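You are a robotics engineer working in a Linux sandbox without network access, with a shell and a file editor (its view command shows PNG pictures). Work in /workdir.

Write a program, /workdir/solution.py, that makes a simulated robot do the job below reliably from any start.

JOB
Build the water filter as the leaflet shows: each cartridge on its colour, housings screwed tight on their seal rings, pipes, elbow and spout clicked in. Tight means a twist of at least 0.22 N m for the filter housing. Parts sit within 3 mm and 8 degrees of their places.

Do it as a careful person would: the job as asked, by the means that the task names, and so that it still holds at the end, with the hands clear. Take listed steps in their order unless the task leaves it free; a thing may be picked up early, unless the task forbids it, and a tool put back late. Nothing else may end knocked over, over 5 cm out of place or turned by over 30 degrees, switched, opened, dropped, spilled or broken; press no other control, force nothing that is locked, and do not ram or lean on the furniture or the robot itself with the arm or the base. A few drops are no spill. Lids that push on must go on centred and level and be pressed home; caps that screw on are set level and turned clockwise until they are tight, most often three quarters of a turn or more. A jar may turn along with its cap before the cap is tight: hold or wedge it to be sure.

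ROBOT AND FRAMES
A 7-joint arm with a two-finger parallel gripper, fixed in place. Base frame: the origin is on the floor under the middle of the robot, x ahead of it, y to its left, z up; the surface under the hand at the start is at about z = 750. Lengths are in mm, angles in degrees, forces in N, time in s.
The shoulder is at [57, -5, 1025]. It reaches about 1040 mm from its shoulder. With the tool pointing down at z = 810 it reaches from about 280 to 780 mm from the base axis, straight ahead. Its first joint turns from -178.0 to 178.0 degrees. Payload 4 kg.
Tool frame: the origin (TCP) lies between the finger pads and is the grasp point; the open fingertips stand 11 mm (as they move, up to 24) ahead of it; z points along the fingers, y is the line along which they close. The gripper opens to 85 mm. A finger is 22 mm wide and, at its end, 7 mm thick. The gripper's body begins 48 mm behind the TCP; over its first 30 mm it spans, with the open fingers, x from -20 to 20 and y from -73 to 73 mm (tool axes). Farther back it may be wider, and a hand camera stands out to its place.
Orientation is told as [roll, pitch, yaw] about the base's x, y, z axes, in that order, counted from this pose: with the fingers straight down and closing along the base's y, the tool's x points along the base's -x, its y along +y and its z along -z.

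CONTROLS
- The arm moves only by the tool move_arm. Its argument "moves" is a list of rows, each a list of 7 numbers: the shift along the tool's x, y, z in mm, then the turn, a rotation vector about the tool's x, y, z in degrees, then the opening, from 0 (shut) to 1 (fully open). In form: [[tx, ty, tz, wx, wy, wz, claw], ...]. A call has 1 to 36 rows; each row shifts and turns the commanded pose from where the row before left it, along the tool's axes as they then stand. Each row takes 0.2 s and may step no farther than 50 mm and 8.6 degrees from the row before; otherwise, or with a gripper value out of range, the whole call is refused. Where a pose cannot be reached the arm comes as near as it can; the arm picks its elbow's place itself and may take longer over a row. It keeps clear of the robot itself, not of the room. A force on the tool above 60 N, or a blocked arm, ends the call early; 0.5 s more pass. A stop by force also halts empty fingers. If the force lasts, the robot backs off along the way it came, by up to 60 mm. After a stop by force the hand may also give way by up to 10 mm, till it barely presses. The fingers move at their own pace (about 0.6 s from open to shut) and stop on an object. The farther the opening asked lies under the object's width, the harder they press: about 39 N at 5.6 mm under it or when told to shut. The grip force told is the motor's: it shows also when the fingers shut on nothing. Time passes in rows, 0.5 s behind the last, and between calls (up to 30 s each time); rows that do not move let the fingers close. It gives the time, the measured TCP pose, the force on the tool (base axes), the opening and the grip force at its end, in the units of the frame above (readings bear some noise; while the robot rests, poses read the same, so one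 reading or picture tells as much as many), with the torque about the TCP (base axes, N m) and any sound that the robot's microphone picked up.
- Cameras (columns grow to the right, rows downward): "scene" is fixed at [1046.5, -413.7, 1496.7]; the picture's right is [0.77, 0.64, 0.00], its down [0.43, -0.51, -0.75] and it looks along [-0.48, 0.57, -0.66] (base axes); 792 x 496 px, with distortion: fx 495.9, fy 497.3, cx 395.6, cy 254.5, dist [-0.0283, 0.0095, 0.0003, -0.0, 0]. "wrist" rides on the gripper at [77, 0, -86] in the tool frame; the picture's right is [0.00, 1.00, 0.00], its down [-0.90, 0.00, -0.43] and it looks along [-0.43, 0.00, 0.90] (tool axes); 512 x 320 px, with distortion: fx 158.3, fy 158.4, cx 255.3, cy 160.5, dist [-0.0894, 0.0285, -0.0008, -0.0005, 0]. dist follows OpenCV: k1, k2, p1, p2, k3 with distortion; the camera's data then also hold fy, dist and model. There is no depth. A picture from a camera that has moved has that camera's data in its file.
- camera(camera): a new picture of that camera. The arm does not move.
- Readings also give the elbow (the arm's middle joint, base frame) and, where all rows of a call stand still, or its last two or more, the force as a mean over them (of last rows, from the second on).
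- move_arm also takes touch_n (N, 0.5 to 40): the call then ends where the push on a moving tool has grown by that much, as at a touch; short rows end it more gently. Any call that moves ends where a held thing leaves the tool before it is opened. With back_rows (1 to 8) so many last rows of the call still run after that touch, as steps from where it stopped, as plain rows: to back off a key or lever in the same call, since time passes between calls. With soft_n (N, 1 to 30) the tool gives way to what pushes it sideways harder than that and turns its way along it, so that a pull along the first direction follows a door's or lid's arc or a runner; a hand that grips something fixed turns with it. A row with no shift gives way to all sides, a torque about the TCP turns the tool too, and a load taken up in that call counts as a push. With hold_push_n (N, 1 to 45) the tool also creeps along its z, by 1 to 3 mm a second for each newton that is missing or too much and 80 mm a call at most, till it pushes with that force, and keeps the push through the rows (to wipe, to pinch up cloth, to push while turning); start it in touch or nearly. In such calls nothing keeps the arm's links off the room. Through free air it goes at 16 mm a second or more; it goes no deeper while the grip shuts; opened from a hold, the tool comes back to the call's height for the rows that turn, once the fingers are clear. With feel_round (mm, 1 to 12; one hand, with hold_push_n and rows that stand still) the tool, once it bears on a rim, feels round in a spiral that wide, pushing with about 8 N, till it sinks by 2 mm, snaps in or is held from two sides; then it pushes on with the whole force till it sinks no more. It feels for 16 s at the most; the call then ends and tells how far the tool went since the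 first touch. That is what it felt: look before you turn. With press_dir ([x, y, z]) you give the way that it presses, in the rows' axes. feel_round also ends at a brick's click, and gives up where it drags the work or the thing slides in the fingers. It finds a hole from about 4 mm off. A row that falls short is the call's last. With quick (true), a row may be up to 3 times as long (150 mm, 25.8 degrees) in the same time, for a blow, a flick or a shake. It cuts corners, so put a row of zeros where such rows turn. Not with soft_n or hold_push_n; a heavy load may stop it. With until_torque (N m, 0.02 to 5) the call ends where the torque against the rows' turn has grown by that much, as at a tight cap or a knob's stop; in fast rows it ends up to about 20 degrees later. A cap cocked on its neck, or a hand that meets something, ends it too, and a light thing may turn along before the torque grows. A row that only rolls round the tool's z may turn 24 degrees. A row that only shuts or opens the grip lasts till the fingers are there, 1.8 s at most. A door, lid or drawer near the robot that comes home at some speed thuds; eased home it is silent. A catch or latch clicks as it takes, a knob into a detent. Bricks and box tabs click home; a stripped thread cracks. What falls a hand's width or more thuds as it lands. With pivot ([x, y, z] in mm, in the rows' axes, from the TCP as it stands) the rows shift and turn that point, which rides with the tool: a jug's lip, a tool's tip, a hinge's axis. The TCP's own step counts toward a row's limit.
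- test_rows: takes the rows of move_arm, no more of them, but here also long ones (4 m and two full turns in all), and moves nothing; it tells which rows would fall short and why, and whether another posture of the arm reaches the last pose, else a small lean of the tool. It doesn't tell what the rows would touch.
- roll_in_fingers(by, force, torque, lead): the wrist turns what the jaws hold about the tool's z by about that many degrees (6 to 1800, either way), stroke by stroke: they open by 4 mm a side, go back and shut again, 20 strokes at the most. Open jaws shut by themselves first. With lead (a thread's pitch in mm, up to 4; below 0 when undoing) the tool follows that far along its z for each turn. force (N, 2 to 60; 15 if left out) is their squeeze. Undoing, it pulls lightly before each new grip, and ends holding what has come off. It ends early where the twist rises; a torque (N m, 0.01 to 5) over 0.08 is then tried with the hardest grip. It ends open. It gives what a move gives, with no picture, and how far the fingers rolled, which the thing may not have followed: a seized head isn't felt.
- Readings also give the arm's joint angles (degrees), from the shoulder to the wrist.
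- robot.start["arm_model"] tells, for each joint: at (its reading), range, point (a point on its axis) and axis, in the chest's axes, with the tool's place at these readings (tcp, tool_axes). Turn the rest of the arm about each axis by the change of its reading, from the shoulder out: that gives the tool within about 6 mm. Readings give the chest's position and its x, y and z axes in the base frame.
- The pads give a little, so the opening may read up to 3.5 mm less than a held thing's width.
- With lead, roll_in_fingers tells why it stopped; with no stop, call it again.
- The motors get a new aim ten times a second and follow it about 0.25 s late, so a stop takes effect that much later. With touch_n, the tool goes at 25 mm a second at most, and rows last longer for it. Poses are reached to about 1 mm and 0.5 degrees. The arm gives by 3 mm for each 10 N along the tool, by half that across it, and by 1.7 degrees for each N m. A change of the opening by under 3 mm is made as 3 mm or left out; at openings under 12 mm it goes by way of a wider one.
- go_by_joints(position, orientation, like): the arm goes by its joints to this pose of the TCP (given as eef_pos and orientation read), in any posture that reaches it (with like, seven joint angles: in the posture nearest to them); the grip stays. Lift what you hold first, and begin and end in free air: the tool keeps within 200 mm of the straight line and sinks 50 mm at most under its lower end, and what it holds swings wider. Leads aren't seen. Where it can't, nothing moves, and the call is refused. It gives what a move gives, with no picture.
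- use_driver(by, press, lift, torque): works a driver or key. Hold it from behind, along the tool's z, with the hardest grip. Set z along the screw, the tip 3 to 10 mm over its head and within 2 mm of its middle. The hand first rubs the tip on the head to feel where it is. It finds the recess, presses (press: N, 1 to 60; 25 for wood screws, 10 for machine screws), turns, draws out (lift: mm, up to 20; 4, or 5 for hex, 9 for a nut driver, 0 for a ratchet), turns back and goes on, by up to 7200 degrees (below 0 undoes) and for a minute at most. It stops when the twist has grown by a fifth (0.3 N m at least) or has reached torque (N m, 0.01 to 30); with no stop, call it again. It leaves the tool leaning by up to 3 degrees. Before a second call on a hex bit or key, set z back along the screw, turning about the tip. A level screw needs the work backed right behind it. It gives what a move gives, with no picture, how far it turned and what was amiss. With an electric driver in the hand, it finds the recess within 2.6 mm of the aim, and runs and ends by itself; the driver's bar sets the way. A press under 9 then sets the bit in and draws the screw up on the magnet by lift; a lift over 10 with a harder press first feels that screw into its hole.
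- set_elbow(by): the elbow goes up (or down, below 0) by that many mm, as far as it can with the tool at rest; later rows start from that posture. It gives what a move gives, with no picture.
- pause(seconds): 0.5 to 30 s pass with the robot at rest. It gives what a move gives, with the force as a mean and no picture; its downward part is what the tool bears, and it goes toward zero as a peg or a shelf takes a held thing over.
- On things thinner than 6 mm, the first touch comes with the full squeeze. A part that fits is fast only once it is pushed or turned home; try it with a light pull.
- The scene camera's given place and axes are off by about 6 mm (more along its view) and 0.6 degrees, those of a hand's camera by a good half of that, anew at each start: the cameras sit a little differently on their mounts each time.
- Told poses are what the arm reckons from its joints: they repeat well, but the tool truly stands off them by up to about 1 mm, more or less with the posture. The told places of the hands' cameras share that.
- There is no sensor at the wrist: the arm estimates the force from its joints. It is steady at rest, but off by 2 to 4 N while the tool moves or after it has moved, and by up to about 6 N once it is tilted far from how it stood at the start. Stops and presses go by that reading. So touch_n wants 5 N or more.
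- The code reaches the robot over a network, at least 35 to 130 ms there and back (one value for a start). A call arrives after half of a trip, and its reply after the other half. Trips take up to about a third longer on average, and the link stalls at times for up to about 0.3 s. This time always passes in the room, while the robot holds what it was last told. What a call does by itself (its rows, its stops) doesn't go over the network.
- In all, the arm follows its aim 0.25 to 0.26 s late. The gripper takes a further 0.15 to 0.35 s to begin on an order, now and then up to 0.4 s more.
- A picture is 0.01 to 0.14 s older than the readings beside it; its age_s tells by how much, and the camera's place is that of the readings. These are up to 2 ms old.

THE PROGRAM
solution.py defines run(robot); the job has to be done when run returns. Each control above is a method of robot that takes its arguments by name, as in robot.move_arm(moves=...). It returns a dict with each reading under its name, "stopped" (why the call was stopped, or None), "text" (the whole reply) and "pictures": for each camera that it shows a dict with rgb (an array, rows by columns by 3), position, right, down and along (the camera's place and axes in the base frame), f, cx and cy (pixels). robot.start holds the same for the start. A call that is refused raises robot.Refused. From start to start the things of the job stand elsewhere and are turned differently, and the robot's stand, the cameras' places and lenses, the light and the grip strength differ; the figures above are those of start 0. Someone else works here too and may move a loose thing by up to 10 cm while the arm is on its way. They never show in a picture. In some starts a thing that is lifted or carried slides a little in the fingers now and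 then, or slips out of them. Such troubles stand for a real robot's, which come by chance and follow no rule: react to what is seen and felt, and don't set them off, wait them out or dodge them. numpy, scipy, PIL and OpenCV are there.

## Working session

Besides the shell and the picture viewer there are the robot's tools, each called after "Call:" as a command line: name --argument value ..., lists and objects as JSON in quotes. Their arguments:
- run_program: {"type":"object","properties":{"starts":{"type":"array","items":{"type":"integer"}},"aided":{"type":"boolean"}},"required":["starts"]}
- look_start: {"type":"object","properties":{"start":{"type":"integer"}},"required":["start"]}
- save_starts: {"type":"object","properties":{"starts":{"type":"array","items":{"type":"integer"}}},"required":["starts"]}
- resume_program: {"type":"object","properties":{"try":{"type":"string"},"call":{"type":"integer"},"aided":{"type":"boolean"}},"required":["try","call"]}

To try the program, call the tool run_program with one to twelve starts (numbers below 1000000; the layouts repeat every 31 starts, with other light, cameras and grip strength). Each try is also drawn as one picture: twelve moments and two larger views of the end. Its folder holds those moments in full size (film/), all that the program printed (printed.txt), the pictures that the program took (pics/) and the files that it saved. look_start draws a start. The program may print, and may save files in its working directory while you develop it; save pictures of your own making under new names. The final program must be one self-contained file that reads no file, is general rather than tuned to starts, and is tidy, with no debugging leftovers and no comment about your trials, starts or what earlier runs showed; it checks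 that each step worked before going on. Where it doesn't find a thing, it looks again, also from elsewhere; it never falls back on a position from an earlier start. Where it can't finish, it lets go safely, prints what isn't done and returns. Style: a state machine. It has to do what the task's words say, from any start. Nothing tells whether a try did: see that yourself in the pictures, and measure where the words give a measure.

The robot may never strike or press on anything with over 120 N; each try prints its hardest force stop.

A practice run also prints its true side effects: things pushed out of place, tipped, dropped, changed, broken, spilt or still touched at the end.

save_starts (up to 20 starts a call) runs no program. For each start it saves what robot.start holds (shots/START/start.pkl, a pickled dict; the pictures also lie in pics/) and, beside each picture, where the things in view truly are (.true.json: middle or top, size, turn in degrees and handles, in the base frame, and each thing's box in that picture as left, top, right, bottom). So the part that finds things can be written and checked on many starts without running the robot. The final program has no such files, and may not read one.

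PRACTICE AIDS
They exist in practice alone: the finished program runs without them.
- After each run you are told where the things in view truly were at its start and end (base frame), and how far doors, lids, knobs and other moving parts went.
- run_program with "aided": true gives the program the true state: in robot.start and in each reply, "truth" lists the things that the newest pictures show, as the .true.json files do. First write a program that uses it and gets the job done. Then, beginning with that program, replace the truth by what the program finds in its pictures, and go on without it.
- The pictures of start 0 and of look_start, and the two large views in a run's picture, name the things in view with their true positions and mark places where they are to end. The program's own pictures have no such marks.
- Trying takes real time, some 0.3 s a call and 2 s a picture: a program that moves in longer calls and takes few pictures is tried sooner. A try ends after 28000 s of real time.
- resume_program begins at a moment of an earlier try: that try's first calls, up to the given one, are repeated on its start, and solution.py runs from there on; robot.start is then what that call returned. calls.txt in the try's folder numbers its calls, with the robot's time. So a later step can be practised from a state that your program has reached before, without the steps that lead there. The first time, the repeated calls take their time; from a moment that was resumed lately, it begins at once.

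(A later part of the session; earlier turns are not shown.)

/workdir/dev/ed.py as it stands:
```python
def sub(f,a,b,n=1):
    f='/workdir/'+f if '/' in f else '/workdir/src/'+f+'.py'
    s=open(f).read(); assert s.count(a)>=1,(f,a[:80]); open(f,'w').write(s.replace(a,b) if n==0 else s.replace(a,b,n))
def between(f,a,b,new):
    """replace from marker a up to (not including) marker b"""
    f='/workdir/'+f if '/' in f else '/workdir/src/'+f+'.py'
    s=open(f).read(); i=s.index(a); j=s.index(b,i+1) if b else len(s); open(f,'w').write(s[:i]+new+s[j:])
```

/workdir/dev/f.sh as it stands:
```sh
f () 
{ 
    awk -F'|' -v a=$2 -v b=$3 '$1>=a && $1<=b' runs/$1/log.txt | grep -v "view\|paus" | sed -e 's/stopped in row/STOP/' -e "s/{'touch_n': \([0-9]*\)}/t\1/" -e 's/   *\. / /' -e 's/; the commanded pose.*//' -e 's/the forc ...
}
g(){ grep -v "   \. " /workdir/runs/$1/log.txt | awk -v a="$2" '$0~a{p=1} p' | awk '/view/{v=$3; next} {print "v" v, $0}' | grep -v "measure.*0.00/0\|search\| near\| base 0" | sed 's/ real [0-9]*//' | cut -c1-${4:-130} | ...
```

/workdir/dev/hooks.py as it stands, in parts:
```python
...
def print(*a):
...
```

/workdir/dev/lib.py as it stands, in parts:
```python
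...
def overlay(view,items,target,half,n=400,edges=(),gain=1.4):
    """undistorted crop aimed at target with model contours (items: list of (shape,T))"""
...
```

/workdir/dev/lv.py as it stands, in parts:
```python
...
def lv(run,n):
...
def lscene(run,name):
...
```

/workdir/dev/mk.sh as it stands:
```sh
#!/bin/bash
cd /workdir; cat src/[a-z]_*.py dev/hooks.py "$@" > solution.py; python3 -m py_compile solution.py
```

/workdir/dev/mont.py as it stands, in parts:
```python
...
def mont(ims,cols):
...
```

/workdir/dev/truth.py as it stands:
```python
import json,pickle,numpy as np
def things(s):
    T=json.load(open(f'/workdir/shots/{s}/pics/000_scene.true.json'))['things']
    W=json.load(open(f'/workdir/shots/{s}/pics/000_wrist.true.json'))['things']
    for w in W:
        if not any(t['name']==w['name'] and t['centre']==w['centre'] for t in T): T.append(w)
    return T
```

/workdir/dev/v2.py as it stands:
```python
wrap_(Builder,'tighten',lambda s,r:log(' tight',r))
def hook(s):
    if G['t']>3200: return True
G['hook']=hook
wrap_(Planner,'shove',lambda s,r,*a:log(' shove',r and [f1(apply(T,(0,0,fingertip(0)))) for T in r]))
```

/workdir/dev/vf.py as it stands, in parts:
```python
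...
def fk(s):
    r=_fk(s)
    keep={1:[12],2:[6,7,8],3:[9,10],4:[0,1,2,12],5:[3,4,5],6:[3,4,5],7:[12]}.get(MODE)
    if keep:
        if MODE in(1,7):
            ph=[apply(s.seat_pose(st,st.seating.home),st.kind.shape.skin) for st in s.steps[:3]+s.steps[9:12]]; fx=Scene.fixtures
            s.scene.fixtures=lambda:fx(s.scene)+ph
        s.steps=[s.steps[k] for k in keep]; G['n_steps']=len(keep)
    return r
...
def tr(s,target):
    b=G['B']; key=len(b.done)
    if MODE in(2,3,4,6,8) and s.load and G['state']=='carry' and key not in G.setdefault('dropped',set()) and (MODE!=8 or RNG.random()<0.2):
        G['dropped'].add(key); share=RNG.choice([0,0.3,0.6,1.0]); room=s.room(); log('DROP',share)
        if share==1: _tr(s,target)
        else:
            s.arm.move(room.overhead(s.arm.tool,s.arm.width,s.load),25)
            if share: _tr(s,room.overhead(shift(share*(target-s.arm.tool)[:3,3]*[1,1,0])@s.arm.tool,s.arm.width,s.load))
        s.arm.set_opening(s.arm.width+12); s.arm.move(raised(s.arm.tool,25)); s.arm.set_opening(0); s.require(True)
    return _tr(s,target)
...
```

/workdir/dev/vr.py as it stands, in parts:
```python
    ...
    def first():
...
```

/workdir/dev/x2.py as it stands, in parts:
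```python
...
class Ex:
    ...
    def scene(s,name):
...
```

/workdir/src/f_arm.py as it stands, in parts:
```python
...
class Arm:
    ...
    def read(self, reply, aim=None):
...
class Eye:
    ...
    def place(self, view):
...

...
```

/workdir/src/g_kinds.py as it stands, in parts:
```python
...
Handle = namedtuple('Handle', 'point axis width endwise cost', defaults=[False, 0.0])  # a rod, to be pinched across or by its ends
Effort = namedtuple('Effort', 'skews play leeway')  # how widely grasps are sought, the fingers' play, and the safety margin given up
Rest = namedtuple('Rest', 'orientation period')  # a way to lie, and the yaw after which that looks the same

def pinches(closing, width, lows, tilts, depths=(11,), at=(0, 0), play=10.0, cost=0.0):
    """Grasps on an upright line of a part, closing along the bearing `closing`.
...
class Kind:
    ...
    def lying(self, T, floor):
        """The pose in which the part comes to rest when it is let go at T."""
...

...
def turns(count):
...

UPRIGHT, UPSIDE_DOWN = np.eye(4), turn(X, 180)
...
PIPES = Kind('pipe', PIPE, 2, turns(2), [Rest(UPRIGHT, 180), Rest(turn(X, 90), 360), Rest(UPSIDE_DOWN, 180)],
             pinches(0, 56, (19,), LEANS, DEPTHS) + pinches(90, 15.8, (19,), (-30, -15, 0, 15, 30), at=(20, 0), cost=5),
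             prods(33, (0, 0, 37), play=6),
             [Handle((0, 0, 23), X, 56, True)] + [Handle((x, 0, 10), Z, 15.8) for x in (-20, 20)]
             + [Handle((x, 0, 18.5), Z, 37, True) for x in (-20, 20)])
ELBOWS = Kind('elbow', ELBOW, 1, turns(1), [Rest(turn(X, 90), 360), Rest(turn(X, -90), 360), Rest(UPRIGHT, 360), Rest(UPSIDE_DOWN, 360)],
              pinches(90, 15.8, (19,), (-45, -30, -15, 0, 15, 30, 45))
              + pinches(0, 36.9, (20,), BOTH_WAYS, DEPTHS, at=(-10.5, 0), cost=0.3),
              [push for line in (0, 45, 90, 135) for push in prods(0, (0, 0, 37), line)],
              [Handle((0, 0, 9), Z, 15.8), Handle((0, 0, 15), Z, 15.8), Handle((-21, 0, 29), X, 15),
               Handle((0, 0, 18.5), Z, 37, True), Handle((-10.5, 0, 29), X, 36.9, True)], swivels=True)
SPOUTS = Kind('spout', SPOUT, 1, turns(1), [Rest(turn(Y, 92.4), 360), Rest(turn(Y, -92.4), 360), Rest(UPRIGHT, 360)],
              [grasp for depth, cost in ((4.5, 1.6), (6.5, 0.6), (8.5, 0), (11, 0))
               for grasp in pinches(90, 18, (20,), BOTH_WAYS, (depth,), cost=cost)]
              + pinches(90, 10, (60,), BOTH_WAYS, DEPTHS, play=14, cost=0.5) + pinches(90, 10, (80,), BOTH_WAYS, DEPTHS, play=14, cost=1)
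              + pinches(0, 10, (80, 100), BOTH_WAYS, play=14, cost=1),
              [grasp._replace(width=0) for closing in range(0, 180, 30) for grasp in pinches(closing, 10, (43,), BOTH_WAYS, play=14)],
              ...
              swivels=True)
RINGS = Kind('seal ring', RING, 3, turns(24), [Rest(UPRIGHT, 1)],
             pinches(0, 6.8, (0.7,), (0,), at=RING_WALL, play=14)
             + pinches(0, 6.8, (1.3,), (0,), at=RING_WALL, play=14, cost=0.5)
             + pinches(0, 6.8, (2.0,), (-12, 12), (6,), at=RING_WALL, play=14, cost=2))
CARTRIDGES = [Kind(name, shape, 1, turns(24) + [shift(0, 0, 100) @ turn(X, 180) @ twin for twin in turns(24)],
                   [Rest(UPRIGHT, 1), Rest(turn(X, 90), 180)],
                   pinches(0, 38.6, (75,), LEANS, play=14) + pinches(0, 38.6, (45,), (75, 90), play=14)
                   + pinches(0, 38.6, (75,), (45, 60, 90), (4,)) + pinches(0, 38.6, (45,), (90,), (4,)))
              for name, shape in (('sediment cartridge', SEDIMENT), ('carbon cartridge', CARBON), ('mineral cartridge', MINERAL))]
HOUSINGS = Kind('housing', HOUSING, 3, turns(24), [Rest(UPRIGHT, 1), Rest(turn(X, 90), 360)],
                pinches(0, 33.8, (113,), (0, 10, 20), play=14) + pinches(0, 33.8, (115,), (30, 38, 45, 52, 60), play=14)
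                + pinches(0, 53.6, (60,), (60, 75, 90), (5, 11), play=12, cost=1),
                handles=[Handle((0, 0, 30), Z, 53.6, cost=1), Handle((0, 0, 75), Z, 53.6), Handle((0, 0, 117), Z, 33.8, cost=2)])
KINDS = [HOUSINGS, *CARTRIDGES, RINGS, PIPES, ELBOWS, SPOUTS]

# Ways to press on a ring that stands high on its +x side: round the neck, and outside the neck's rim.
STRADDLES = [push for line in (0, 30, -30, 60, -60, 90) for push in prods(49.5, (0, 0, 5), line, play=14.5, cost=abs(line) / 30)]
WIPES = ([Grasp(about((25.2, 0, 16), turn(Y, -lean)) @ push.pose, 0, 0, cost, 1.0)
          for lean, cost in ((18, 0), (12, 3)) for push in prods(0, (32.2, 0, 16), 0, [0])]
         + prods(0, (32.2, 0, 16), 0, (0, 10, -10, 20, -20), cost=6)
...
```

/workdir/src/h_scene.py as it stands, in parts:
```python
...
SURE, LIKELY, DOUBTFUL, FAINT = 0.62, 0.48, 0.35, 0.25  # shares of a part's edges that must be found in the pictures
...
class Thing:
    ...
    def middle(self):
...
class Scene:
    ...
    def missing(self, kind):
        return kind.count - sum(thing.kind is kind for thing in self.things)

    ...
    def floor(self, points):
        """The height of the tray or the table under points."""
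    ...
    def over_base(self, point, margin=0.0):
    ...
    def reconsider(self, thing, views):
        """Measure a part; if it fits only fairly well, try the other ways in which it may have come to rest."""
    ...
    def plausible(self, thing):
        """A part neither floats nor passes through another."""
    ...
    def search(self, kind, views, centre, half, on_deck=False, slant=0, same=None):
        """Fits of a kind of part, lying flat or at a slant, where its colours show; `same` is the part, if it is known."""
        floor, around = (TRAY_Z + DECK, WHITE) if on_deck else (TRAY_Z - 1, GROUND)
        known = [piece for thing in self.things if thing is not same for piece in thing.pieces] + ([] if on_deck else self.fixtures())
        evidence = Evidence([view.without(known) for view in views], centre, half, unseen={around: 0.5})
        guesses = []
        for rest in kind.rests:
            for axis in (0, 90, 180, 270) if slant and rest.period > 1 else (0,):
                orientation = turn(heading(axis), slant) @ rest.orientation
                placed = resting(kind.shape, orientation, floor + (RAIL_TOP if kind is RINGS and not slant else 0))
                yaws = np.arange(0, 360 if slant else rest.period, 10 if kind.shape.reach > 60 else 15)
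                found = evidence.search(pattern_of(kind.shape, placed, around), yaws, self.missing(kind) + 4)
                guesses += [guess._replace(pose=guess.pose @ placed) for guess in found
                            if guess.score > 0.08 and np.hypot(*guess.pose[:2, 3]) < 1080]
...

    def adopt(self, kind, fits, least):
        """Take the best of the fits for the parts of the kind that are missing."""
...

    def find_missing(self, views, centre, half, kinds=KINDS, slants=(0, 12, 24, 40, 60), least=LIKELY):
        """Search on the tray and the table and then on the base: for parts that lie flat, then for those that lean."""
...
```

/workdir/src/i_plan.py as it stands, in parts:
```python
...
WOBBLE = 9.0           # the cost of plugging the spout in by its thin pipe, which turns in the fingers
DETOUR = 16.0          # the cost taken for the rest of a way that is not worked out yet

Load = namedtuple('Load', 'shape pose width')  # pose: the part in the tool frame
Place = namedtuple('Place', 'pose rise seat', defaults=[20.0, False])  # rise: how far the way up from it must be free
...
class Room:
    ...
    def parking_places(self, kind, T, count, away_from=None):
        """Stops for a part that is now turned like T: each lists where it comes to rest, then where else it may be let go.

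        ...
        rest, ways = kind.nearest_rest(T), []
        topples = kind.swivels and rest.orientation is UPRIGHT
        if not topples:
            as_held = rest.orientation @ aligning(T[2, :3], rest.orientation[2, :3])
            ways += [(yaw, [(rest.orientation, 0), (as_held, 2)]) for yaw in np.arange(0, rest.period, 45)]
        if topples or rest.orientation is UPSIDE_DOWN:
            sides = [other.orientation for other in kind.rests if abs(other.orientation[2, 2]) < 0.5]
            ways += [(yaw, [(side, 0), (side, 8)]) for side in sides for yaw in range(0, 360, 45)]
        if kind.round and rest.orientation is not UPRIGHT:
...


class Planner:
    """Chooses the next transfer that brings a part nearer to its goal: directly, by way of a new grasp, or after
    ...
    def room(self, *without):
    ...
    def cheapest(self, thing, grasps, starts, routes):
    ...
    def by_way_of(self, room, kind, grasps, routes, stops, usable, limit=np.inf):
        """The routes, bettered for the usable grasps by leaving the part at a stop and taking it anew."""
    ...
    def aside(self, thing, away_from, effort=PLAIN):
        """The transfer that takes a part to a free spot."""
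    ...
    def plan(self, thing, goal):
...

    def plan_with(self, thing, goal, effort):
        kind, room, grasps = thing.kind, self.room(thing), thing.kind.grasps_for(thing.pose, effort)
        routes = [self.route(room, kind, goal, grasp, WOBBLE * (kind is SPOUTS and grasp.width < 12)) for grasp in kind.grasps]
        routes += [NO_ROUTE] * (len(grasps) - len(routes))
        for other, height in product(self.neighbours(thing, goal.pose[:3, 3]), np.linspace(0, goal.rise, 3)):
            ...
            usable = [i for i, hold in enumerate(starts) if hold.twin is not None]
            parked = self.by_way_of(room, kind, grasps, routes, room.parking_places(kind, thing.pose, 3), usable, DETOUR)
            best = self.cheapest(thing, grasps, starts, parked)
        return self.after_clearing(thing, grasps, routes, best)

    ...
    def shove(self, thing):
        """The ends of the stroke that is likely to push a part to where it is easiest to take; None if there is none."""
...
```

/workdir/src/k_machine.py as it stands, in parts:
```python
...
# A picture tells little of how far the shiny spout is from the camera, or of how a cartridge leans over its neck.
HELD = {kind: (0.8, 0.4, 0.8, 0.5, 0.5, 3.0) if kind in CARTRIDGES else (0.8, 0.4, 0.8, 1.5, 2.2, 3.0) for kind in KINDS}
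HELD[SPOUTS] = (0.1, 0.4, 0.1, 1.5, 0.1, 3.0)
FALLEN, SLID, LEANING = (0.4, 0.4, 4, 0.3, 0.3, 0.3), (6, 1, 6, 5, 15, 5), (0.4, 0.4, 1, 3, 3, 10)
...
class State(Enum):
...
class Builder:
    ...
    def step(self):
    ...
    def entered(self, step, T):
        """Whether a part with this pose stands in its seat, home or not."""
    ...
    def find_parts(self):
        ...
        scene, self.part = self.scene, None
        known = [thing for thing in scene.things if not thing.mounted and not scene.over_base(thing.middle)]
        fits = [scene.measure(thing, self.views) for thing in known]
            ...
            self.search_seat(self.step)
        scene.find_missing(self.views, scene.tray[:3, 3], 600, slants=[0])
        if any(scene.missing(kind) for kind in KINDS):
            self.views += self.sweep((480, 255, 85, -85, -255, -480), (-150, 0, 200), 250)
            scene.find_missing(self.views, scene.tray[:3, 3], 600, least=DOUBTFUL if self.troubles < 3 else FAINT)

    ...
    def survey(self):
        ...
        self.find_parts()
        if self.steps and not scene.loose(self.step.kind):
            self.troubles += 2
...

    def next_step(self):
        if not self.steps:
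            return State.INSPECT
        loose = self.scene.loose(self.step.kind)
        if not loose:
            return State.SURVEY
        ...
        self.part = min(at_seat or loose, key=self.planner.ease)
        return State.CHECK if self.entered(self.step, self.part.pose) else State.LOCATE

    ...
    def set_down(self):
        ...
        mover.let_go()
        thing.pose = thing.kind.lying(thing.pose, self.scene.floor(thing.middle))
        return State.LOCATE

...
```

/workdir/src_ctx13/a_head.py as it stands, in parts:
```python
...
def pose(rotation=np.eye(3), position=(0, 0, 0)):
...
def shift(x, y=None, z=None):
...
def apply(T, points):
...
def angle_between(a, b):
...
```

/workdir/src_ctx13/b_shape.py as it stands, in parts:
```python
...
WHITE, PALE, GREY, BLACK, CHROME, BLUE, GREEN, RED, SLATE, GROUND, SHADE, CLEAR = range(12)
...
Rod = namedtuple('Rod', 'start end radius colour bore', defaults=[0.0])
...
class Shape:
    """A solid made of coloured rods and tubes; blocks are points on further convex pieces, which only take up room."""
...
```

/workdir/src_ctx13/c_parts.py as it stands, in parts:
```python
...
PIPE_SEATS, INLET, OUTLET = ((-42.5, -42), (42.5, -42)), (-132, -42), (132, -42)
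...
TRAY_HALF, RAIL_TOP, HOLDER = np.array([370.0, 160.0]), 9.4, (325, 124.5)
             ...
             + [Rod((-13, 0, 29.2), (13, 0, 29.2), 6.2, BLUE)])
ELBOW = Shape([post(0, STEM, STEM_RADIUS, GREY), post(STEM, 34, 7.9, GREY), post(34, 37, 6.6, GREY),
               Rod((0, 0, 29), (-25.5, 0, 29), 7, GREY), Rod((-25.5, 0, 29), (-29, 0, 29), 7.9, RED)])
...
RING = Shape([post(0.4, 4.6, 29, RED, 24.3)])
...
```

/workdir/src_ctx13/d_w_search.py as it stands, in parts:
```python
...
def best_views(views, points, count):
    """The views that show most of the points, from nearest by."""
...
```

```bash
cd /workdir; cp -r src src_ctx14
cat > /tmp/e.py <<'E'
exec(open('/workdir/dev/ed.py').read())
sub('c_parts',"""ELBOW = Shape(""","""BAR = Shape([Rod((-13, 0, 7.9), (13, 0, 7.9), 6.2, BLUE)] + [Rod((x, 0, 7.9), (x + 15, 0, 7.9), 7.9, CLEAR) for x in (-28, 13)])
ELBOW = Shape(""")
sub('g_kinds',"""Rest = namedtuple('Rest', 'orientation period')  # a way to lie, and the yaw after which that looks the same""",
"""Rest = namedtuple('Rest', 'orientation period lift', defaults=[0.0])  # a way to lie, the yaw after which it looks the same, and how high""")
sub('g_kinds',"RINGS = Kind('seal ring', RING, 3, turns(24), [Rest(UPRIGHT, 1)],","RINGS = Kind('seal ring', RING, 3, turns(24), [Rest(UPRIGHT, 1, RAIL_TOP)],")
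sub('g_kinds',"""KINDS = [HOUSINGS, *CARTRIDGES, RINGS, PIPES, ELBOWS, SPOUTS]
""","""KINDS = [HOUSINGS, *CARTRIDGES, RINGS, PIPES, ELBOWS, SPOUTS]

# Of a pipe that has fallen on the white base only the blue bar shows; it is taken by the bar's ends, wherever its legs point.
BARS = Kind('pipe', BAR, 2, turns(2), [Rest(UPRIGHT, 180, lift) for lift in (0, 10, 20)], pinches(0, 56, (3.4,), (0,)),
            handles=[Handle((0, 0, 7.9), X, 56, True)])
""")
sub('h_scene',"return kind.count - sum(thing.kind is kind for thing in self.things)","return kind.count - sum(thing.kind.name == kind.name for thing in self.things)")
sub('h_scene',"floor + (RAIL_TOP if kind is RINGS and not slant else 0))","floor + (0 if slant else rest.lift))")
E
python3 /tmp/e.py; cat dev/lib.py | head -40; grep -n "KINDS" dev/hooks.py dev/v2.py dev/vr.py
```

```text
import glob,sys,pickle,json,time
sys.path.insert(0,'/workdir/dev')
for f in sorted(glob.glob('/workdir/src/[a-z]_*.py')): exec(compile(open(f).read(),f,'exec'))
from mont import mont
from truth import things
np.set_printoptions(precision=2,suppress=True,linewidth=200)
def overlay(view,items,target,half,n=400,edges=(),gain=1.4):
    """undistorted crop aimed at target with model contours (items: list of (shape,T))"""
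    P=view.pose; z=unit(target-P[:3,3]); x=unit(P[:3,0]-z*(z@P[:3,0])); y=np.cross(z,x)
    g=np.linspace(-half,half,n); G=target+g[None,:,None]*x+g[:,None,None]*y
    uv=view.project(G).astype(np.float32)
    im=cv2.convertScaleAbs(cv2.remap(np.ascontiguousarray(view.rgb[:,:,::-1]),uv,None,cv2.INTER_CUBIC),alpha=gain*150/np.exp(view.white[2]))
    D=np.linalg.norm(target-P[:3,3])
    def dot(r,c):
        q=np.c_[r@x,r@y]/(r@z)[:,None]*D; q=(q+half)/(2*half)*(n-1)
        for u in q:
            if abs(u).max()<5000: cv2.circle(im,(int(u[0]*16),int(u[1]*16)),16,c,-1,cv2.LINE_AA,4)
    for sh,T in items:
        pts=visible_contours(view,sh,T)[0]
        if len(pts): dot(apply(T,pts)-P[:3,3],(0,255,255))
    for e in edges:
        if len(e.pixels): dot(view.rays(e.pixels),(0,0,255))
    return im
def tpose(t,z=None):
    c=np.array(t['centre'],float)
    if z is not None: c[2]=z
    return shift(c)@turn(Z,t['yaw'])
def hand_mask_rough(v):
    v.free[186:]=0; v.free[186:255,205:305]=1
def mkview(d,white=None):
    v=View(dict(right=d['told'][:3,0],down=d['told'][:3,1],along=d['told'][:3,2],position=d['told'][:3,3],f=d['focus'][0],fy=d['focus'][1],cx=d['centre'][0],cy=d['centre'][1],dist=d['lens'],rgb=d['rgb']),[] if white is None else [white]*3)
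    v.pose=d['pose']; v.tool=d['tool']; v.width=d['width']; v.name=d.get('name'); v.d=d; mask_hand(v,v.tool,v.width); return v
class FakeEye(Eye):
    def __init__(s): s.correction=np.eye(4)
    def place(s,v): v.pose=v.told@s.correction
def recal(V,cal,B0):
    e=FakeEye(); B=e.calibrate(cal,B0)
    for v in V: e.place(v)
    return B,e.correction
dev/hooks.py:14:    pickle.dump(dict(base=sc.base,tray=sc.tray,leaflet=sc.leaflet,ground=sc.ground,things=[(KINDS.index(t.kind),t.pose,t.mounted) for t in sc.things],part=sc.things.index(b.part) if b.part in sc.things else None,done=[sc.things.index(t) for _,t in b.done],
dev/hooks.py:15:        order=[KINDS.index(s.kind) for s in b.steps or []],white=np.median(b.eye.whites,axis=0),correction=b.eye.correction,told_mount=b.eye.told_mount,kin=b.arm.kinematics.__dict__),open(f'v/{name}.pkl','wb'))
dev/hooks.py:37:    d['state']=G.get('state'); d['base']=b.scene.base; d['things']=[(KINDS.index(t.kind),t.pose) for t in b.scene.things]; d['part']=b.scene.things.index(b.part) if b.part in b.scene.things else None
dev/hooks.py:38:    if b.mover.load: d['load']=(KINDS.index(b.mover.carried.kind),b.grip)
dev/vr.py:7:    sc=b.scene; sc.base,sc.tray,sc.leaflet,sc.ground=d['base'],d['tray'],d['leaflet'],d['ground']; sc.things=[Thing(KINDS[k],T,m) for k,T,m in d['things']]
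dev/vr.py:8:    order=[KINDS[k] for k in pickle.load(open('/workdir/runs/%s/v/step0.pkl'%FROM[0],'rb'))['order']][6:9] or CARTRIDGES
```

```bash
cd /workdir; sed -i 's/KINDS.index(/(KINDS+[BARS]).index(/g' dev/hooks.py; sed -i 's/KINDS\[/(KINDS+[BARS])[/g' dev/lv.py dev/vr.py
cat > dev/t38.py <<'E'
exec(open('/workdir/dev/lv.py').read().split("if __name__")[0])
ims=[]
for run,a,true in (('033_start12433',59,(460,377,807)),('033_start12501',59,(602,326,809)),('033_start12457',64,(367,396,799)),('033_start12436',64,(441,353,803))):
    sc,kin,_,d=lscene(run,'step1'); V=[lv(run,n) for n in range(a-12,a+1)]; V=[v for v in V if v.d['state']=='survey'][:10] or [lv(run,n) for n in range(a,a+10)]
    sc.things=[t for t in sc.things if t.kind is not PIPES or t.mounted]
    t=time.time(); fits=[f for s in (0,24,40) for f in sc.search(BARS,V,sc.base[:3,3],180,True,s)]
    fits.sort(key=lambda f:-f.proof); print(run,[v.n for v in V][::9],'%.1fs'%(time.time()-t))
    seen=[]
    for f in fits:
        th=Thing(BARS,f.pose)
        if any(np.linalg.norm(th.middle-m)<2.5 for m in seen): continue
        seen.append(th.middle)
        if len(seen)<6: print('   p%.2f s%.2f n%d'%(f.proof,f.support,f.sought),th.middle.round(),'d%.0f'%np.linalg.norm(th.middle-true),'ax',f.pose[:3,0].round(2),sc.plausible(th))
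    b=best_views(V,Thing(BARS,fits[0].pose).skin,3)
    ims+=[overlay(v,[(BAR,fits[0].pose)],np.array(true,float),55,n=250,gain=1.0) for v in b]
cv2.imwrite('/workdir/dev/z.png',mont(ims,6))
E
python3 dev/t38.py
```

```text
033_start12433 [47] 1.2s
   p0.95 s0.95 n43 [466. 385. 808.] d11 ax [-0.67  0.61 -0.42] True
   p0.29 s0.51 n13 [446. 392. 815.] d22 ax [ 1.   -0.04  0.04] False
   p0.11 s0.43 n14 [504. 220. 811.] d163 ax [-0.7   0.58 -0.42] False
   p0.00 s0.00 n0 [526. 203. 799.] d187 ax [-0.71  0.71  0.  ] True
   p0.00 s0.00 n5 [514. 212. 809.] d174 ax [-0.71  0.71  0.  ] False
033_start12501 [47] 0.9s
   p0.42 s0.70 n9 [643. 246. 808.] d90 ax [-0.79  0.6  -0.14] False
   p0.11 s0.56 n9 [644. 240. 801.] d96 ax [-0.84  0.53 -0.09] False
   p0.00 s0.00 n1 [654. 228. 799.] d112 ax [-0.71  0.71  0.  ] False
   p0.00 s0.00 n1 [627. 255. 799.] d76 ax [-0.5   0.87  0.  ] False
   p0.00 s0.00 n4 [642. 258. 819.] d80 ax [-0.71  0.71  0.  ] False
033_start12457 [64] 0.7s
   p0.68 s0.90 n11 [350. 397. 808.] d19 ax [-0.13  0.99 -0.05] True
   p0.65 s0.83 n12 [359. 392. 798.] d9 ax [ 0.11 -0.99  0.08] True
   p0.61 s0.82 n11 [344. 401. 815.] d29 ax [-0.27  0.96  0.05] True
   p0.55 s0.73 n11 [338. 406. 822.] d39 ax [-0.25  0.97 -0.01] False
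   p0.00 s0.00 n0 [482. 259. 799.] d179 ax [-0.71  0.71  0.  ] False
033_start12436 [64] 0.6s
   p0.57 s0.57 n7 [436. 365. 817.] d18 ax [ 0.58  0.31 -0.75] True
   p0.47 s0.60 n10 [458. 361. 798.] d19 ax [-0.33  0.94  0.11] True
   p0.00 s0.00 n4 [483. 273. 809.] d91 ax [-0.71  0.71  0.  ] True
   p0.00 s0.00 n4 [477. 279. 819.] d84 ax [-0.71  0.71  0.  ] False
   p0.00 s0.00 n0 [498. 264. 799.] d106 ax [-0.71  0.71  0.  ] False
```

```bash
cd /workdir; sed -i "s/V=\[lv(run,n) for n in range(a-12,a+1)\]; V=.*/V=[lv(run,n) for n in range(a-14,a+30)]; print(''.join(v.d['state'][0] for v in V)); V=[v for v in V if v.d['state']=='survey'][:10]/" dev/t38.py; python3 dev/t38.py
```

```text
ssssssllpcssccssssssssssssssssssssssssssssss
033_start12433 [45, 62] 3.1s
   p0.95 s0.95 n83 [467. 385. 809.] d11 ax [-0.69  0.6  -0.41] True
   p0.62 s0.62 n16 [524. 205. 800.] d184 ax [-0.74  0.67 -0.01] False
   p0.24 s0.43 n22 [491. 235. 805.] d145 ax [-0.76  0.65  0.04] False
   p0.21 s0.36 n24 [516. 208. 809.] d178 ax [-0.9   0.4   0.18] False
   p0.00 s0.00 n5 [529. 200. 799.] d190 ax [-0.71  0.71  0.  ] True
ssssssllpcssccssssssssssssssssssssssssssssss
033_start12501 [45, 62] 1.9s
   p0.55 s0.59 n20 [647. 230. 801.] d107 ax [-0.74  0.68 -0.  ] False
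   p0.23 s0.52 n24 [620. 264. 808.] d64 ax [-0.33  0.93  0.14] False
   p0.00 s0.00 n5 [654. 228. 799.] d112 ax [-0.71  0.71  0.  ] False
   p0.00 s0.00 n1 [627. 255. 799.] d76 ax [-0.71  0.71  0.  ] False
   p0.00 s0.39 n18 [643. 245. 816.] d91 ax [-0.62  0.78  0.  ] True
sllpcsllpcssccssssssssssssssssssssssssssssss
033_start12457 [50, 72] 3.0s
   p0.98 s0.98 n75 [358. 393. 800.] d10 ax [ 0.23 -0.97 -0.11] True
   p0.02 s0.31 n72 [480. 256. 804.] d180 ax [-0.68  0.72 -0.15] False
   p0.02 s0.34 n59 [452. 284. 804.] d141 ax [ 0.65 -0.76  0.03] False
   p0.01 s0.39 n57 [444. 292. 803.] d130 ax [-0.75  0.64  0.18] False
   p0.00 s0.07 n35 [475. 260. 796.] d174 ax [-0.73  0.68  0.03] False
sllpcsllpcssccssssssssssssssssssssssssssssss
033_start12436 [50, 72] 4.6s
   p0.97 s0.97 n80 [449. 361. 801.] d11 ax [-0.7   0.71 -0.01] True
   p0.41 s0.41 n44 [624. 424. 799.] d196 ax [ 0.69 -0.72 -0.07] False
   p0.26 s0.43 n39 [642. 395. 811.] d205 ax [-0.1   0.88 -0.46] False
   p0.24 s0.35 n42 [619. 426. 808.] d192 ax [ 0.66 -0.58 -0.47] False
   p0.24 s0.32 n43 [623. 424. 803.] d195 ax [-0.68  0.72  0.14] False
```

```bash
cd /workdir; sed -i "s/range(a-14,a+30)\]; print(''.join(v.d\['state'\]\[0\] for v in V));/range(a,a+20)];/" dev/t38.py; python3 dev/t38.py
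```

```text
033_start12433 [59, 68] 4.8s
   p1.00 s1.00 n60 [467. 385. 809.] d11 ax [ 0.68 -0.58  0.45] True
   p0.10 s0.33 n38 [529. 196. 800.] d193 ax [-0.68  0.73 -0.04] False
   p0.06 s0.32 n64 [531. 197. 806.] d193 ax [-0.7   0.69 -0.17] False
   p0.05 s0.36 n43 [501. 224. 801.] d159 ax [ 0.75 -0.67 -0.02] False
   p0.05 s0.20 n32 [530. 198. 800.] d192 ax [-0.67  0.74 -0.1 ] False
033_start12501 [59, 68] 3.0s
   p0.34 s0.64 n11 [783. 432. 816.] d210 ax [-0.06  1.   -0.03] False
   p0.28 s0.70 n10 [796. 413. 812.] d213 ax [-0.02  1.   -0.08] False
   p0.20 s0.77 n70 [601. 326. 798.] d11 ax [-0.68  0.73 -0.05] True
   p0.10 s0.63 n9 [786. 441. 813.] d217 ax [-0.49  0.76 -0.43] False
   p0.07 s0.21 n14 [783. 445. 807.] d217 ax [-0.24  0.97 -0.  ] False
033_start12457 [64, 73] 3.5s
   p0.98 s0.98 n75 [358. 393. 800.] d10 ax [ 0.23 -0.97 -0.11] True
   p0.02 s0.31 n72 [480. 256. 804.] d180 ax [-0.68  0.72 -0.15] False
   p0.02 s0.34 n59 [452. 284. 804.] d141 ax [ 0.65 -0.76  0.03] False
   p0.01 s0.39 n57 [444. 292. 803.] d130 ax [-0.75  0.64  0.18] False
   p0.00 s0.29 n30 [475. 262. 796.] d172 ax [-0.77  0.63  0.06] False
033_start12436 [64, 73] 5.1s
   p0.97 s0.97 n80 [449. 361. 801.] d11 ax [-0.69  0.72 -0.05] True
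   p0.31 s0.37 n47 [643. 396. 807.] d207 ax [-0.31  0.94 -0.14] False
   p0.30 s0.45 n35 [642. 395. 811.] d205 ax [ 0.16 -0.89  0.43] False
   p0.30 s0.40 n31 [641. 395. 814.] d204 ax [ 0.06 -0.74  0.67] False
   p0.29 s0.37 n49 [622. 426. 800.] d195 ax [ 0.52 -0.72 -0.46] False
```

View /workdir/dev/z.png

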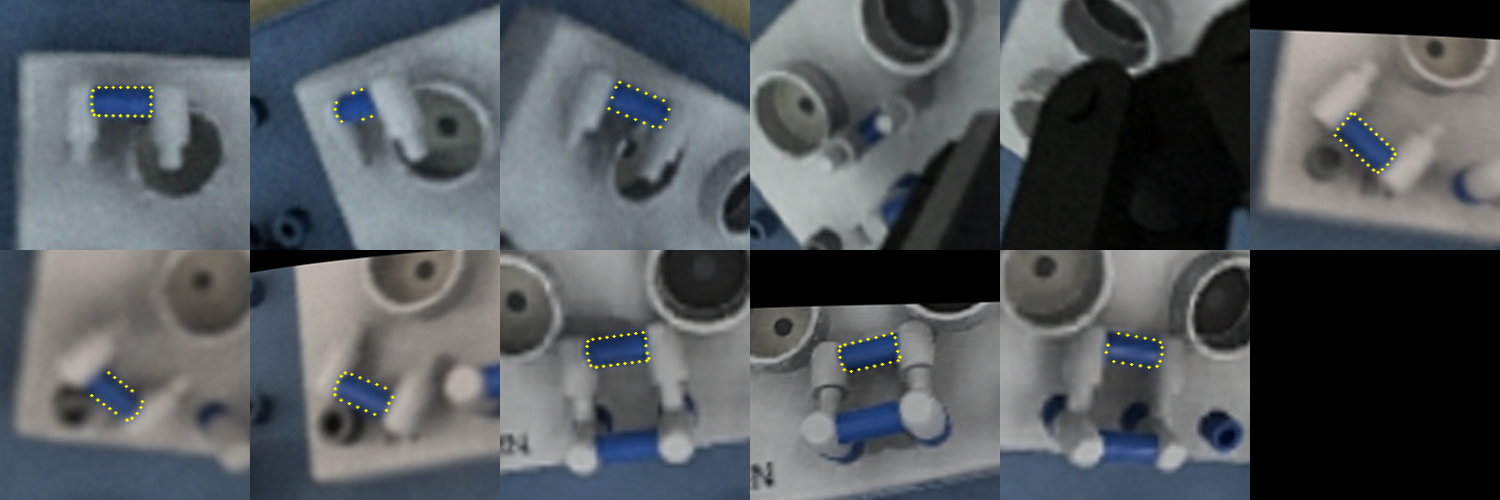

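```bash
cd /workdir; cat > /tmp/e.py <<'E'
exec(open('/workdir/dev/ed.py').read())
sub('h_scene',"""    def find_missing(self""","""    def search_bars(self, views):
        \"\"\"Add a pipe that has fallen on the base; as its legs may hide some of the bar, the edges alone decide.\"\"\"
        fits = [fit for slant in (0, 24, 40) for fit in self.search(BARS, views, self.base[:3, 3], 180, True, slant)]
        self.adopt(BARS, [fit._replace(proof=fit.support) for fit in fits], SURE)

    def find_missing(self""")
sub('k_machine',"""        scene.find_missing(self.views, scene.tray[:3, 3], 600, slants=[0])
""","""        scene.find_missing(self.views, scene.tray[:3, 3], 600, slants=[0])
        if self.transfers and scene.missing(PIPES):
            scene.search_bars(self.views)
""")
sub('k_machine',"""        known = [thing for thing in scene.things if not thing.mounted and not scene.over_base(thing.middle)]""",
"""        known = [thing for thing in scene.things if thing.kind in KINDS and not thing.mounted and not scene.over_base(thing.middle)]""")
sub('k_machine',"""        if self.steps and not scene.loose(self.step.kind):""","""        if self.steps and not self.candidates():""")
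sub('k_machine',"""    def next_step(self):
        if not self.steps:
            return State.INSPECT
        loose = self.scene.loose(self.step.kind)
""","""    def candidates(self):
        \"\"\"The parts that the step can go on with; a pipe that lies on the base is cleared off first.\"\"\"
        return self.scene.loose(BARS) or self.scene.loose(self.step.kind)

    def next_step(self):
        if not self.steps:
            return State.INSPECT
        loose = self.candidates()
""")
sub('k_machine',"return State.CHECK if self.entered(self.step, self.part.pose) else State.LOCATE","return State.CHECK if self.part.kind is not BARS and self.entered(self.step, self.part.pose) else State.LOCATE")
sub('k_machine',"""        thing.pose = thing.kind.lying(thing.pose, self.scene.floor(thing.middle))
        return State.LOCATE""","""        thing.pose = thing.kind.lying(thing.pose, self.scene.floor(thing.middle))
        return State.SURVEY if thing.kind is BARS else State.LOCATE""")
sub('k_machine',"for kind in KINDS}\nHELD[SPOUTS]","for kind in [*KINDS, BARS]}\nHELD[SPOUTS]")
sub('i_plan',"""    def plan_with(self, thing, goal, effort):
""","""    def plan_with(self, thing, goal, effort):
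        if thing.kind is BARS:
            return self.aside(thing, goal.pose[:3, 3], effort)
""")
sub('i_plan',"""            ways += [(yaw, [(rest.orientation, 0), (as_held, 2)]) for yaw in np.arange(0, rest.period, 45)]""",
"""            ways += [(yaw, [(rest.orientation, hang), (as_held, hang + 2)]) for yaw in np.arange(0, rest.period, 45)]""")
sub('i_plan',"""        topples = kind.swivels and rest.orientation is UPRIGHT
""","""        topples, hang = kind.swivels and rest.orientation is UPRIGHT, LEGS if kind is BARS else 0
""")
sub('i_plan',"[(side, 0), (side, 8)]","[(side, 0), (side, 8), (side, 14)]")
sub('i_plan',"""DETOUR = 16.0          # the cost taken for the rest of a way that is not worked out yet
""","""DETOUR = 16.0          # the cost taken for the rest of a way that is not worked out yet
LEGS = 16.0            # the room left for the legs of a pipe that is held by its bar
""")
sub('i_plan',"""            parked = self.by_way_of(room, kind, grasps, routes, room.parking_places(kind, thing.pose, 3), usable, DETOUR)
            best = self.cheapest(thing, grasps, starts, parked)""","""            stops = room.parking_places(kind, thing.pose, 3)
            roomy = any(np.linalg.norm(apply(stop[0].pose, kind.shape.middle)[:2] - thing.middle[:2]) < 15 for stop in stops)
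            best = self.cheapest(thing, grasps, starts, self.by_way_of(room, kind, grasps, routes, stops, usable, np.inf if roomy else DETOUR))""")
E
python3 /tmp/e.py; cat > dev/t39.py <<'E'
exec(open('/workdir/dev/lv.py').read().split("if __name__")[0])
def chain(sc,kin,part,goal):
    pl=Planner(sc,kin)
    for k in range(4):
        t=time.time(); tr=pl.plan(part,goal)
        if tr.thing is None: print('   NONE',pl.shove(part) is not None); break
        A=tr.thing.pose@tr.twin@tr.grasp.pose; B=tr.place.pose@tr.grasp.pose
        print('   ',tr.thing.kind.name,'seat' if tr.place.seat else 'park','cost %.1f w%d/%d gc%.1f lean %d>%d'%(tr.cost,tr.grasp.width,tr.grasp.opening,tr.grasp.cost,angle_between(A[:3,2],-Z),angle_between(B[:3,2],-Z)),tr.place.pose[2],'%.1fs'%(time.time()-t))
        if tr.place.seat or part.kind is BARS: break
        tr.thing.pose=tr.thing.kind.lying(tr.place.pose,sc.floor(tr.place.pose[:3,3]))
for run,a in (('033_start12433',59),('033_start12501',59),('033_start12457',64),('033_start12436',64)):
    sc,kin,_,d=lscene(run,'step1'); V=[lv(run,n) for n in range(a,a+10)]
    sc.things=[t for t in sc.things if t.kind is not PIPES or t.mounted]
    sc.search_bars(V); print(run,[t.middle for t in sc.loose(BARS)])
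    part=sc.loose(BARS)[0]; f=sc.reconsider(part,V); print('  ',f.support); part.pose=f.pose
    chain(sc,kin,part,Place(sc.base@shift(*PIPE_SEATS[1],38.3),27,True))
sc,kin,part,d=lscene('033_start12432','plan63'); chain(sc,kin,part,Place(sc.base@shift(*PIPE_SEATS[1],38.3),27,True))
E
python3 dev/t39.py
```

```text
033_start12433 [array([466.63, 385.27, 808.58])]
   0.9491525423728814
    pipe park cost 6.7 w56/61 gc1.9 lean 25>11 [  0.    0.    1.  765.7] 1.5s
033_start12501 [array([600.73, 325.65, 798.66])]
   0.7705260619504471
   NONE True
033_start12457 [array([357.7 , 392.77, 800.06])]
   0.9648990204759892
    pipe park cost 5.2 w56/66 gc1.4 lean 15>22 [  0.    0.    1.  765.7] 1.2s
033_start12436 [array([448.78, 361.15, 801.2 ])]
   0.9347688433794318
   NONE True
    pipe park cost 13.6 w56/66 gc1.4 lean 44>45 [  0.   -1.    0.  771.6] 1.3s
    pipe seat cost 4.0 w56/66 gc1.1 lean 45>45 [  0.     0.     1.   792.96] 2.4s
```

```bash
cd /workdir; cat > /tmp/e.py <<'E'
exec(open('/workdir/dev/ed.py').read())
sub('g_kinds',"handles=[Handle((0, 0, 7.9), X, 56, True)])","handles=[Handle((0, 0, 7.9), X, 56, True), Handle((0, 0, 7.9), X, 12.4, cost=4)])")
sub('g_kinds',"it is taken by the bar's ends, wherever its legs point.","it is taken by that, wherever its legs point.")
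E
python3 /tmp/e.py; python3 dev/t39.py
```

```text
033_start12433 [array([466.63, 385.27, 808.58])]
   0.9491525423728814
    pipe park cost 11.2 w12/20 gc6.1 lean 40>22 [  0.    0.    1.  765.7] 5.4s
033_start12501 [array([600.73, 325.65, 798.66])]
   0.7705260619504471
    pipe park cost 11.0 w12/20 gc6.5 lean 14>16 [  0.    0.    1.  765.7] 2.0s
033_start12457 [array([357.7 , 392.77, 800.06])]
   0.9648990204759892
    pipe park cost 5.2 w56/66 gc1.4 lean 15>22 [  0.    0.    1.  765.7] 1.5s
033_start12436 [array([448.78, 361.15, 801.2 ])]
   0.9347688433794318
    pipe park cost 10.0 w12/20 gc6.5 lean 7>16 [  0.    0.    1.  765.7] 3.9s
    pipe park cost 13.6 w56/66 gc1.4 lean 44>45 [  0.   -1.    0.  771.6] 1.3s
    pipe seat cost 4.0 w56/66 gc1.1 lean 45>45 [  0.     0.     1.   792.96] 2.4s
```

```bash
cd /workdir; . dev/f.sh; cat runs/033_start12446/printed.txt | tail -1 | cut -c1-900; g 033_start12446 "NEXT_STEP 3 spout" 150 140 | grep -v "inhand\|LOCATE\|PLAN \|CARRY 3\|NEXT_STEP\|SET_DOWN\|RECOVER\|SURVEY" | head -60
```

```text
done 3 t=3117 real=3276 0:CARRY: the pipe slipped out of the fingers | 1:CARRY: the pipe slipped out of the fingers | 2:CARRY: the elbow slipped out of the fingers | 3:CARRY: the spout slipped out of the fingers | 3:SEAT: the spout does not go into its seat | 3:PICK: the fingers closed to 23 mm, not on the spout | 3:PICK: the fingers closed to 23 mm, not on the spout | 3:LOCATE: a seal ring is no longer where it was | 3:SEAT: a move ended early: stopped in row 3: the force on the tool changed by as much as wa | 3:PLAN: the spout has been tried too often | 3:Not done: spout
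v113 483|766  measure spout 0.72/326 moved [-0.1 -0.4 -0.5] at [527.5 90.5 766.5] up [-1.0, 0.0, 0.02]
v113 483|766  plan spout seat yaw 0 cost 3.3 w18 gc0.1 lean 44>45 r 574>624
v113 483|766 PICK 3 spout
v114 489|790  measure spout 0.64/478 moved [-0.0 0.5 0.0] at [527.4 91.0 766.5] up [-1.0, 0.04, 0.04]
v115 496|800 DROP 0.3
v115 501|808 PRINT CARRY: the spout slipped out of the fingers
v125 533|849  measure seal ring 0.06/295 moved [-4.2 5.0 -0.0] at [490.0 167.4 766.2] up [0.0, 0.0, 1.0]
v125 533|849  measure spout 0.09/551 moved [2.8 5.7 -2.1] at [528.3 96.1 804.5] up [-0.98, 0.17, 0.11]
v127 539|858  atseat 0.16/201 [0.0 0.1 2.3 0.4 -1.9 -12.6]
v127 539|858  atseat 0.15/203 [0.1 0.1 -0.5 -0.2 -1.1 35.8]
v127 539|858  atseat 0.28/171 [0.0 -0.0 6.7 0.0 -0.7 80.9]
v127 539|858  atseat 0.28/171 [0.0 -0.0 6.7 0.0 -0.7 80.9]
v127 539|858  atseat 0.16/166 [0.1 0.1 -0.2 2.2 0.9 102.1]
v127 539|858  atseat 0.19/238 [0.1 0.0 7.8 -1.9 -1.7 150.3]
v127 539|858  atseat 0.20/239 [-0.0 0.0 11.5 2.6 0.6 -173.5]
v127 539|858  atseat 0.25/174 [0.0 -0.0 7.4 1.7 0.2 -143.5]
v127 539|858  atseat 0.25/174 [0.0 -0.0 7.4 1.7 0.2 -143.5]
v127 539|858  atseat 0.29/191 [-0.0 0.1 -1.4 2.0 -1.2 -89.9]
v127 539|858  atseat 0.28/198 [0.0 0.1 -0.7 0.6 -1.6 -36.6]
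v127 539|858  atseat 0.28/198 [0.0 0.1 -0.7 0.6 -1.6 -36.6]
v129 546|884  measure spout 0.76/339 moved [0.3 -0.6 -1.6] at [536.7 133.3 767.3] up [-0.98, -0.2, -0.06]
v129 546|884  plan spout seat yaw 105 cost 10.5 w18 gc2.7 lean 35>60 r 598>615
v129 546|884 PICK 3 spout
v130 552|911  measure spout 0.71/501 moved [-0.2 -0.7 -0.6] at [536.5 132.6 766.8] up [-0.98, -0.19, -0.06]
v131 562|934 SEAT 3 spout
v143 675|1063 PRINT SEAT: the spout does not go into its seat
v154 720|1131  measure seal ring 0.00/227 moved [0.0 0.0 -0.0] at [461.0 121.7 766.1] up [0.0, 0.33, 0.95]
v174 781|1206  measure spout 0.74/295 moved [0.3 -0.0 0.2] at [536.0 133.4 762.9] up [-1.0, 0.05, -0.02]
v174 781|1206  plan spout park cost 11.2 w18 gc1.9 lean 1>3 r 602>637
v174 781|1206 PICK 3 spout
v175 787|1226  measure spout 0.69/523 moved [0.1 0.7 -0.1] at [536.1 134.1 762.8] up [-1.0, 0.08, -0.01]
v179 815|1272  measure spout 0.80/327 moved [-1.6 -1.4 0.3] at [98.2 609.6 757.5] up [-1.0, 0.05, -0.02]
v179 815|1272  plan spout seat yaw 0 cost 4.9 w18 gc1.2 lean 46>45 r 634>624
v179 815|1272 PICK 3 spout
v180 821|1293  measure spout 0.61/486 moved [0.1 -0.7 0.4] at [98.3 609.0 757.9] up [-1.0, 0.06, -0.02]
v180 826|1301 PRINT PICK: the fingers closed to 23 mm, not on the spout
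v190 859|1341  measure spout 0.48/435 moved [-3.4 -1.9 0.2] at [94.9 607.0 758.1] up [-1.0, 0.04, -0.02]
v190 859|1341  measure seal ring 0.00/219 moved [0.0 0.0 -0.0] at [547.3 114.3 783.8] up [0.0, 1.0, 0.03]
v210 920|1413  measure spout 0.86/260 moved [0.1 -0.4 -0.3] at [95.1 606.7 757.8] up [-1.0, 0.08, -0.01]
v210 920|1413  plan mineral cartridge park cost 11.0 w38 gc0.0 lean 0>0 r 500>545
v210 920|1413 PICK 3 spout
v211 926|1440  measure mineral cartridge 0.96/296 moved [0.0 -0.0 -0.0] at [175.7 468.1 804.7] up [0.0, 0.0, 1.0]
v215 956|1487  measure spout 0.89/262 moved [0.1 -0.1 -0.3] at [95.1 606.6 757.5] up [-1.0, 0.06, -0.02]
v215 956|1487  plan carbon cartridge park cost 11.1 w38 gc0.0 lean 0>0 r 483>716
v215 956|1487 PICK 3 spout
v216 962|1519  measure carbon cartridge 0.84/128 moved [0.3 -0.4 0.0] at [329.4 354.2 804.7] up [-0.0, 0.0, 1.0]
v220 992|1567  measure spout 0.88/260 moved [-0.1 -0.1 0.1] at [95.0 606.5 757.6] up [-1.0, 0.09, -0.0]
v220 992|1567  plan sediment cartridge park cost 11.2 w38 gc0.0 lean 0>0 r 424>604
v220 992|1567 PICK 3 spout
v221 998|1600  measure sediment cartridge 0.99/114 moved [0.2 -0.7 0.0] at [247.6 344.8 804.7] up [0.0, 0.0, 1.0]
v225 1027|1642  measure spout 0.87/264 moved [-0.0 0.0 0.0] at [95.0 606.5 757.7] up [-1.0, 0.07, -0.01]
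v225 1027|1642  plan spout park cost 10.9 w18 gc1.9 lean 14>13 r 636>497
v225 1027|1642 PICK 3 spout
v226 1033|1666  measure spout 0.76/317 moved [0.1 0.0 0.1] at [95.1 606.6 757.8] up [-1.0, 0.06, -0.02]
v230 1061|1708  measure spout 0.77/324 moved [-0.6 -0.8 0.7] at [226.8 398.9 762.9] up [-1.0, 0.07, -0.02]
v230 1061|1708  plan spout seat yaw 0 cost 5.7 w18 gc1.2 lean 60>30 r 489>625
v230 1061|1708 PICK 3 spout
v231 1067|1729  measure spout 0.70/469 moved [-0.3 -0.1 -0.4] at [226.5 398.8 762.6] up [-1.0, 0.08, -0.01]
v231 1072|1738 PRINT PICK: the fingers closed to 23 mm, not on the spout
v241 1105|1777  measure seal ring 0.00/177 moved [0.0 0.0 -0.0] at [94.5 630.1 778.7] up [0.0, 1.0, -0.0]
```

```bash
cd /workdir; sed -i 's/4:\[0,1,2,12\],/4:[0,1],9:[0,1],/; s/if MODE in(2,3,4,6,8) and/if MODE in(2,3,4,6,8,9) and/; s/share=RNG.choice(\[0,0.3,0.6,1.0\]);/share=RNG.choice([0.85,0.92,1.0] if MODE==9 else [0,0.3,0.6,1.0]);/' dev/vf.py; dev/mk.sh dev/v2.py dev/vf.py; python3 dev/t2.py 1 2>&1 | tail -4
```

```text
L1 elb-park(10.8 w15 9>9) elb(5.0 w36 59>30) spo-park(24.9 w10 40>40 t26) spo(8.5 w18 47>45 t8) t12:sw-149(w10 l30) t2:sw-108(w10 l20)  t73
```

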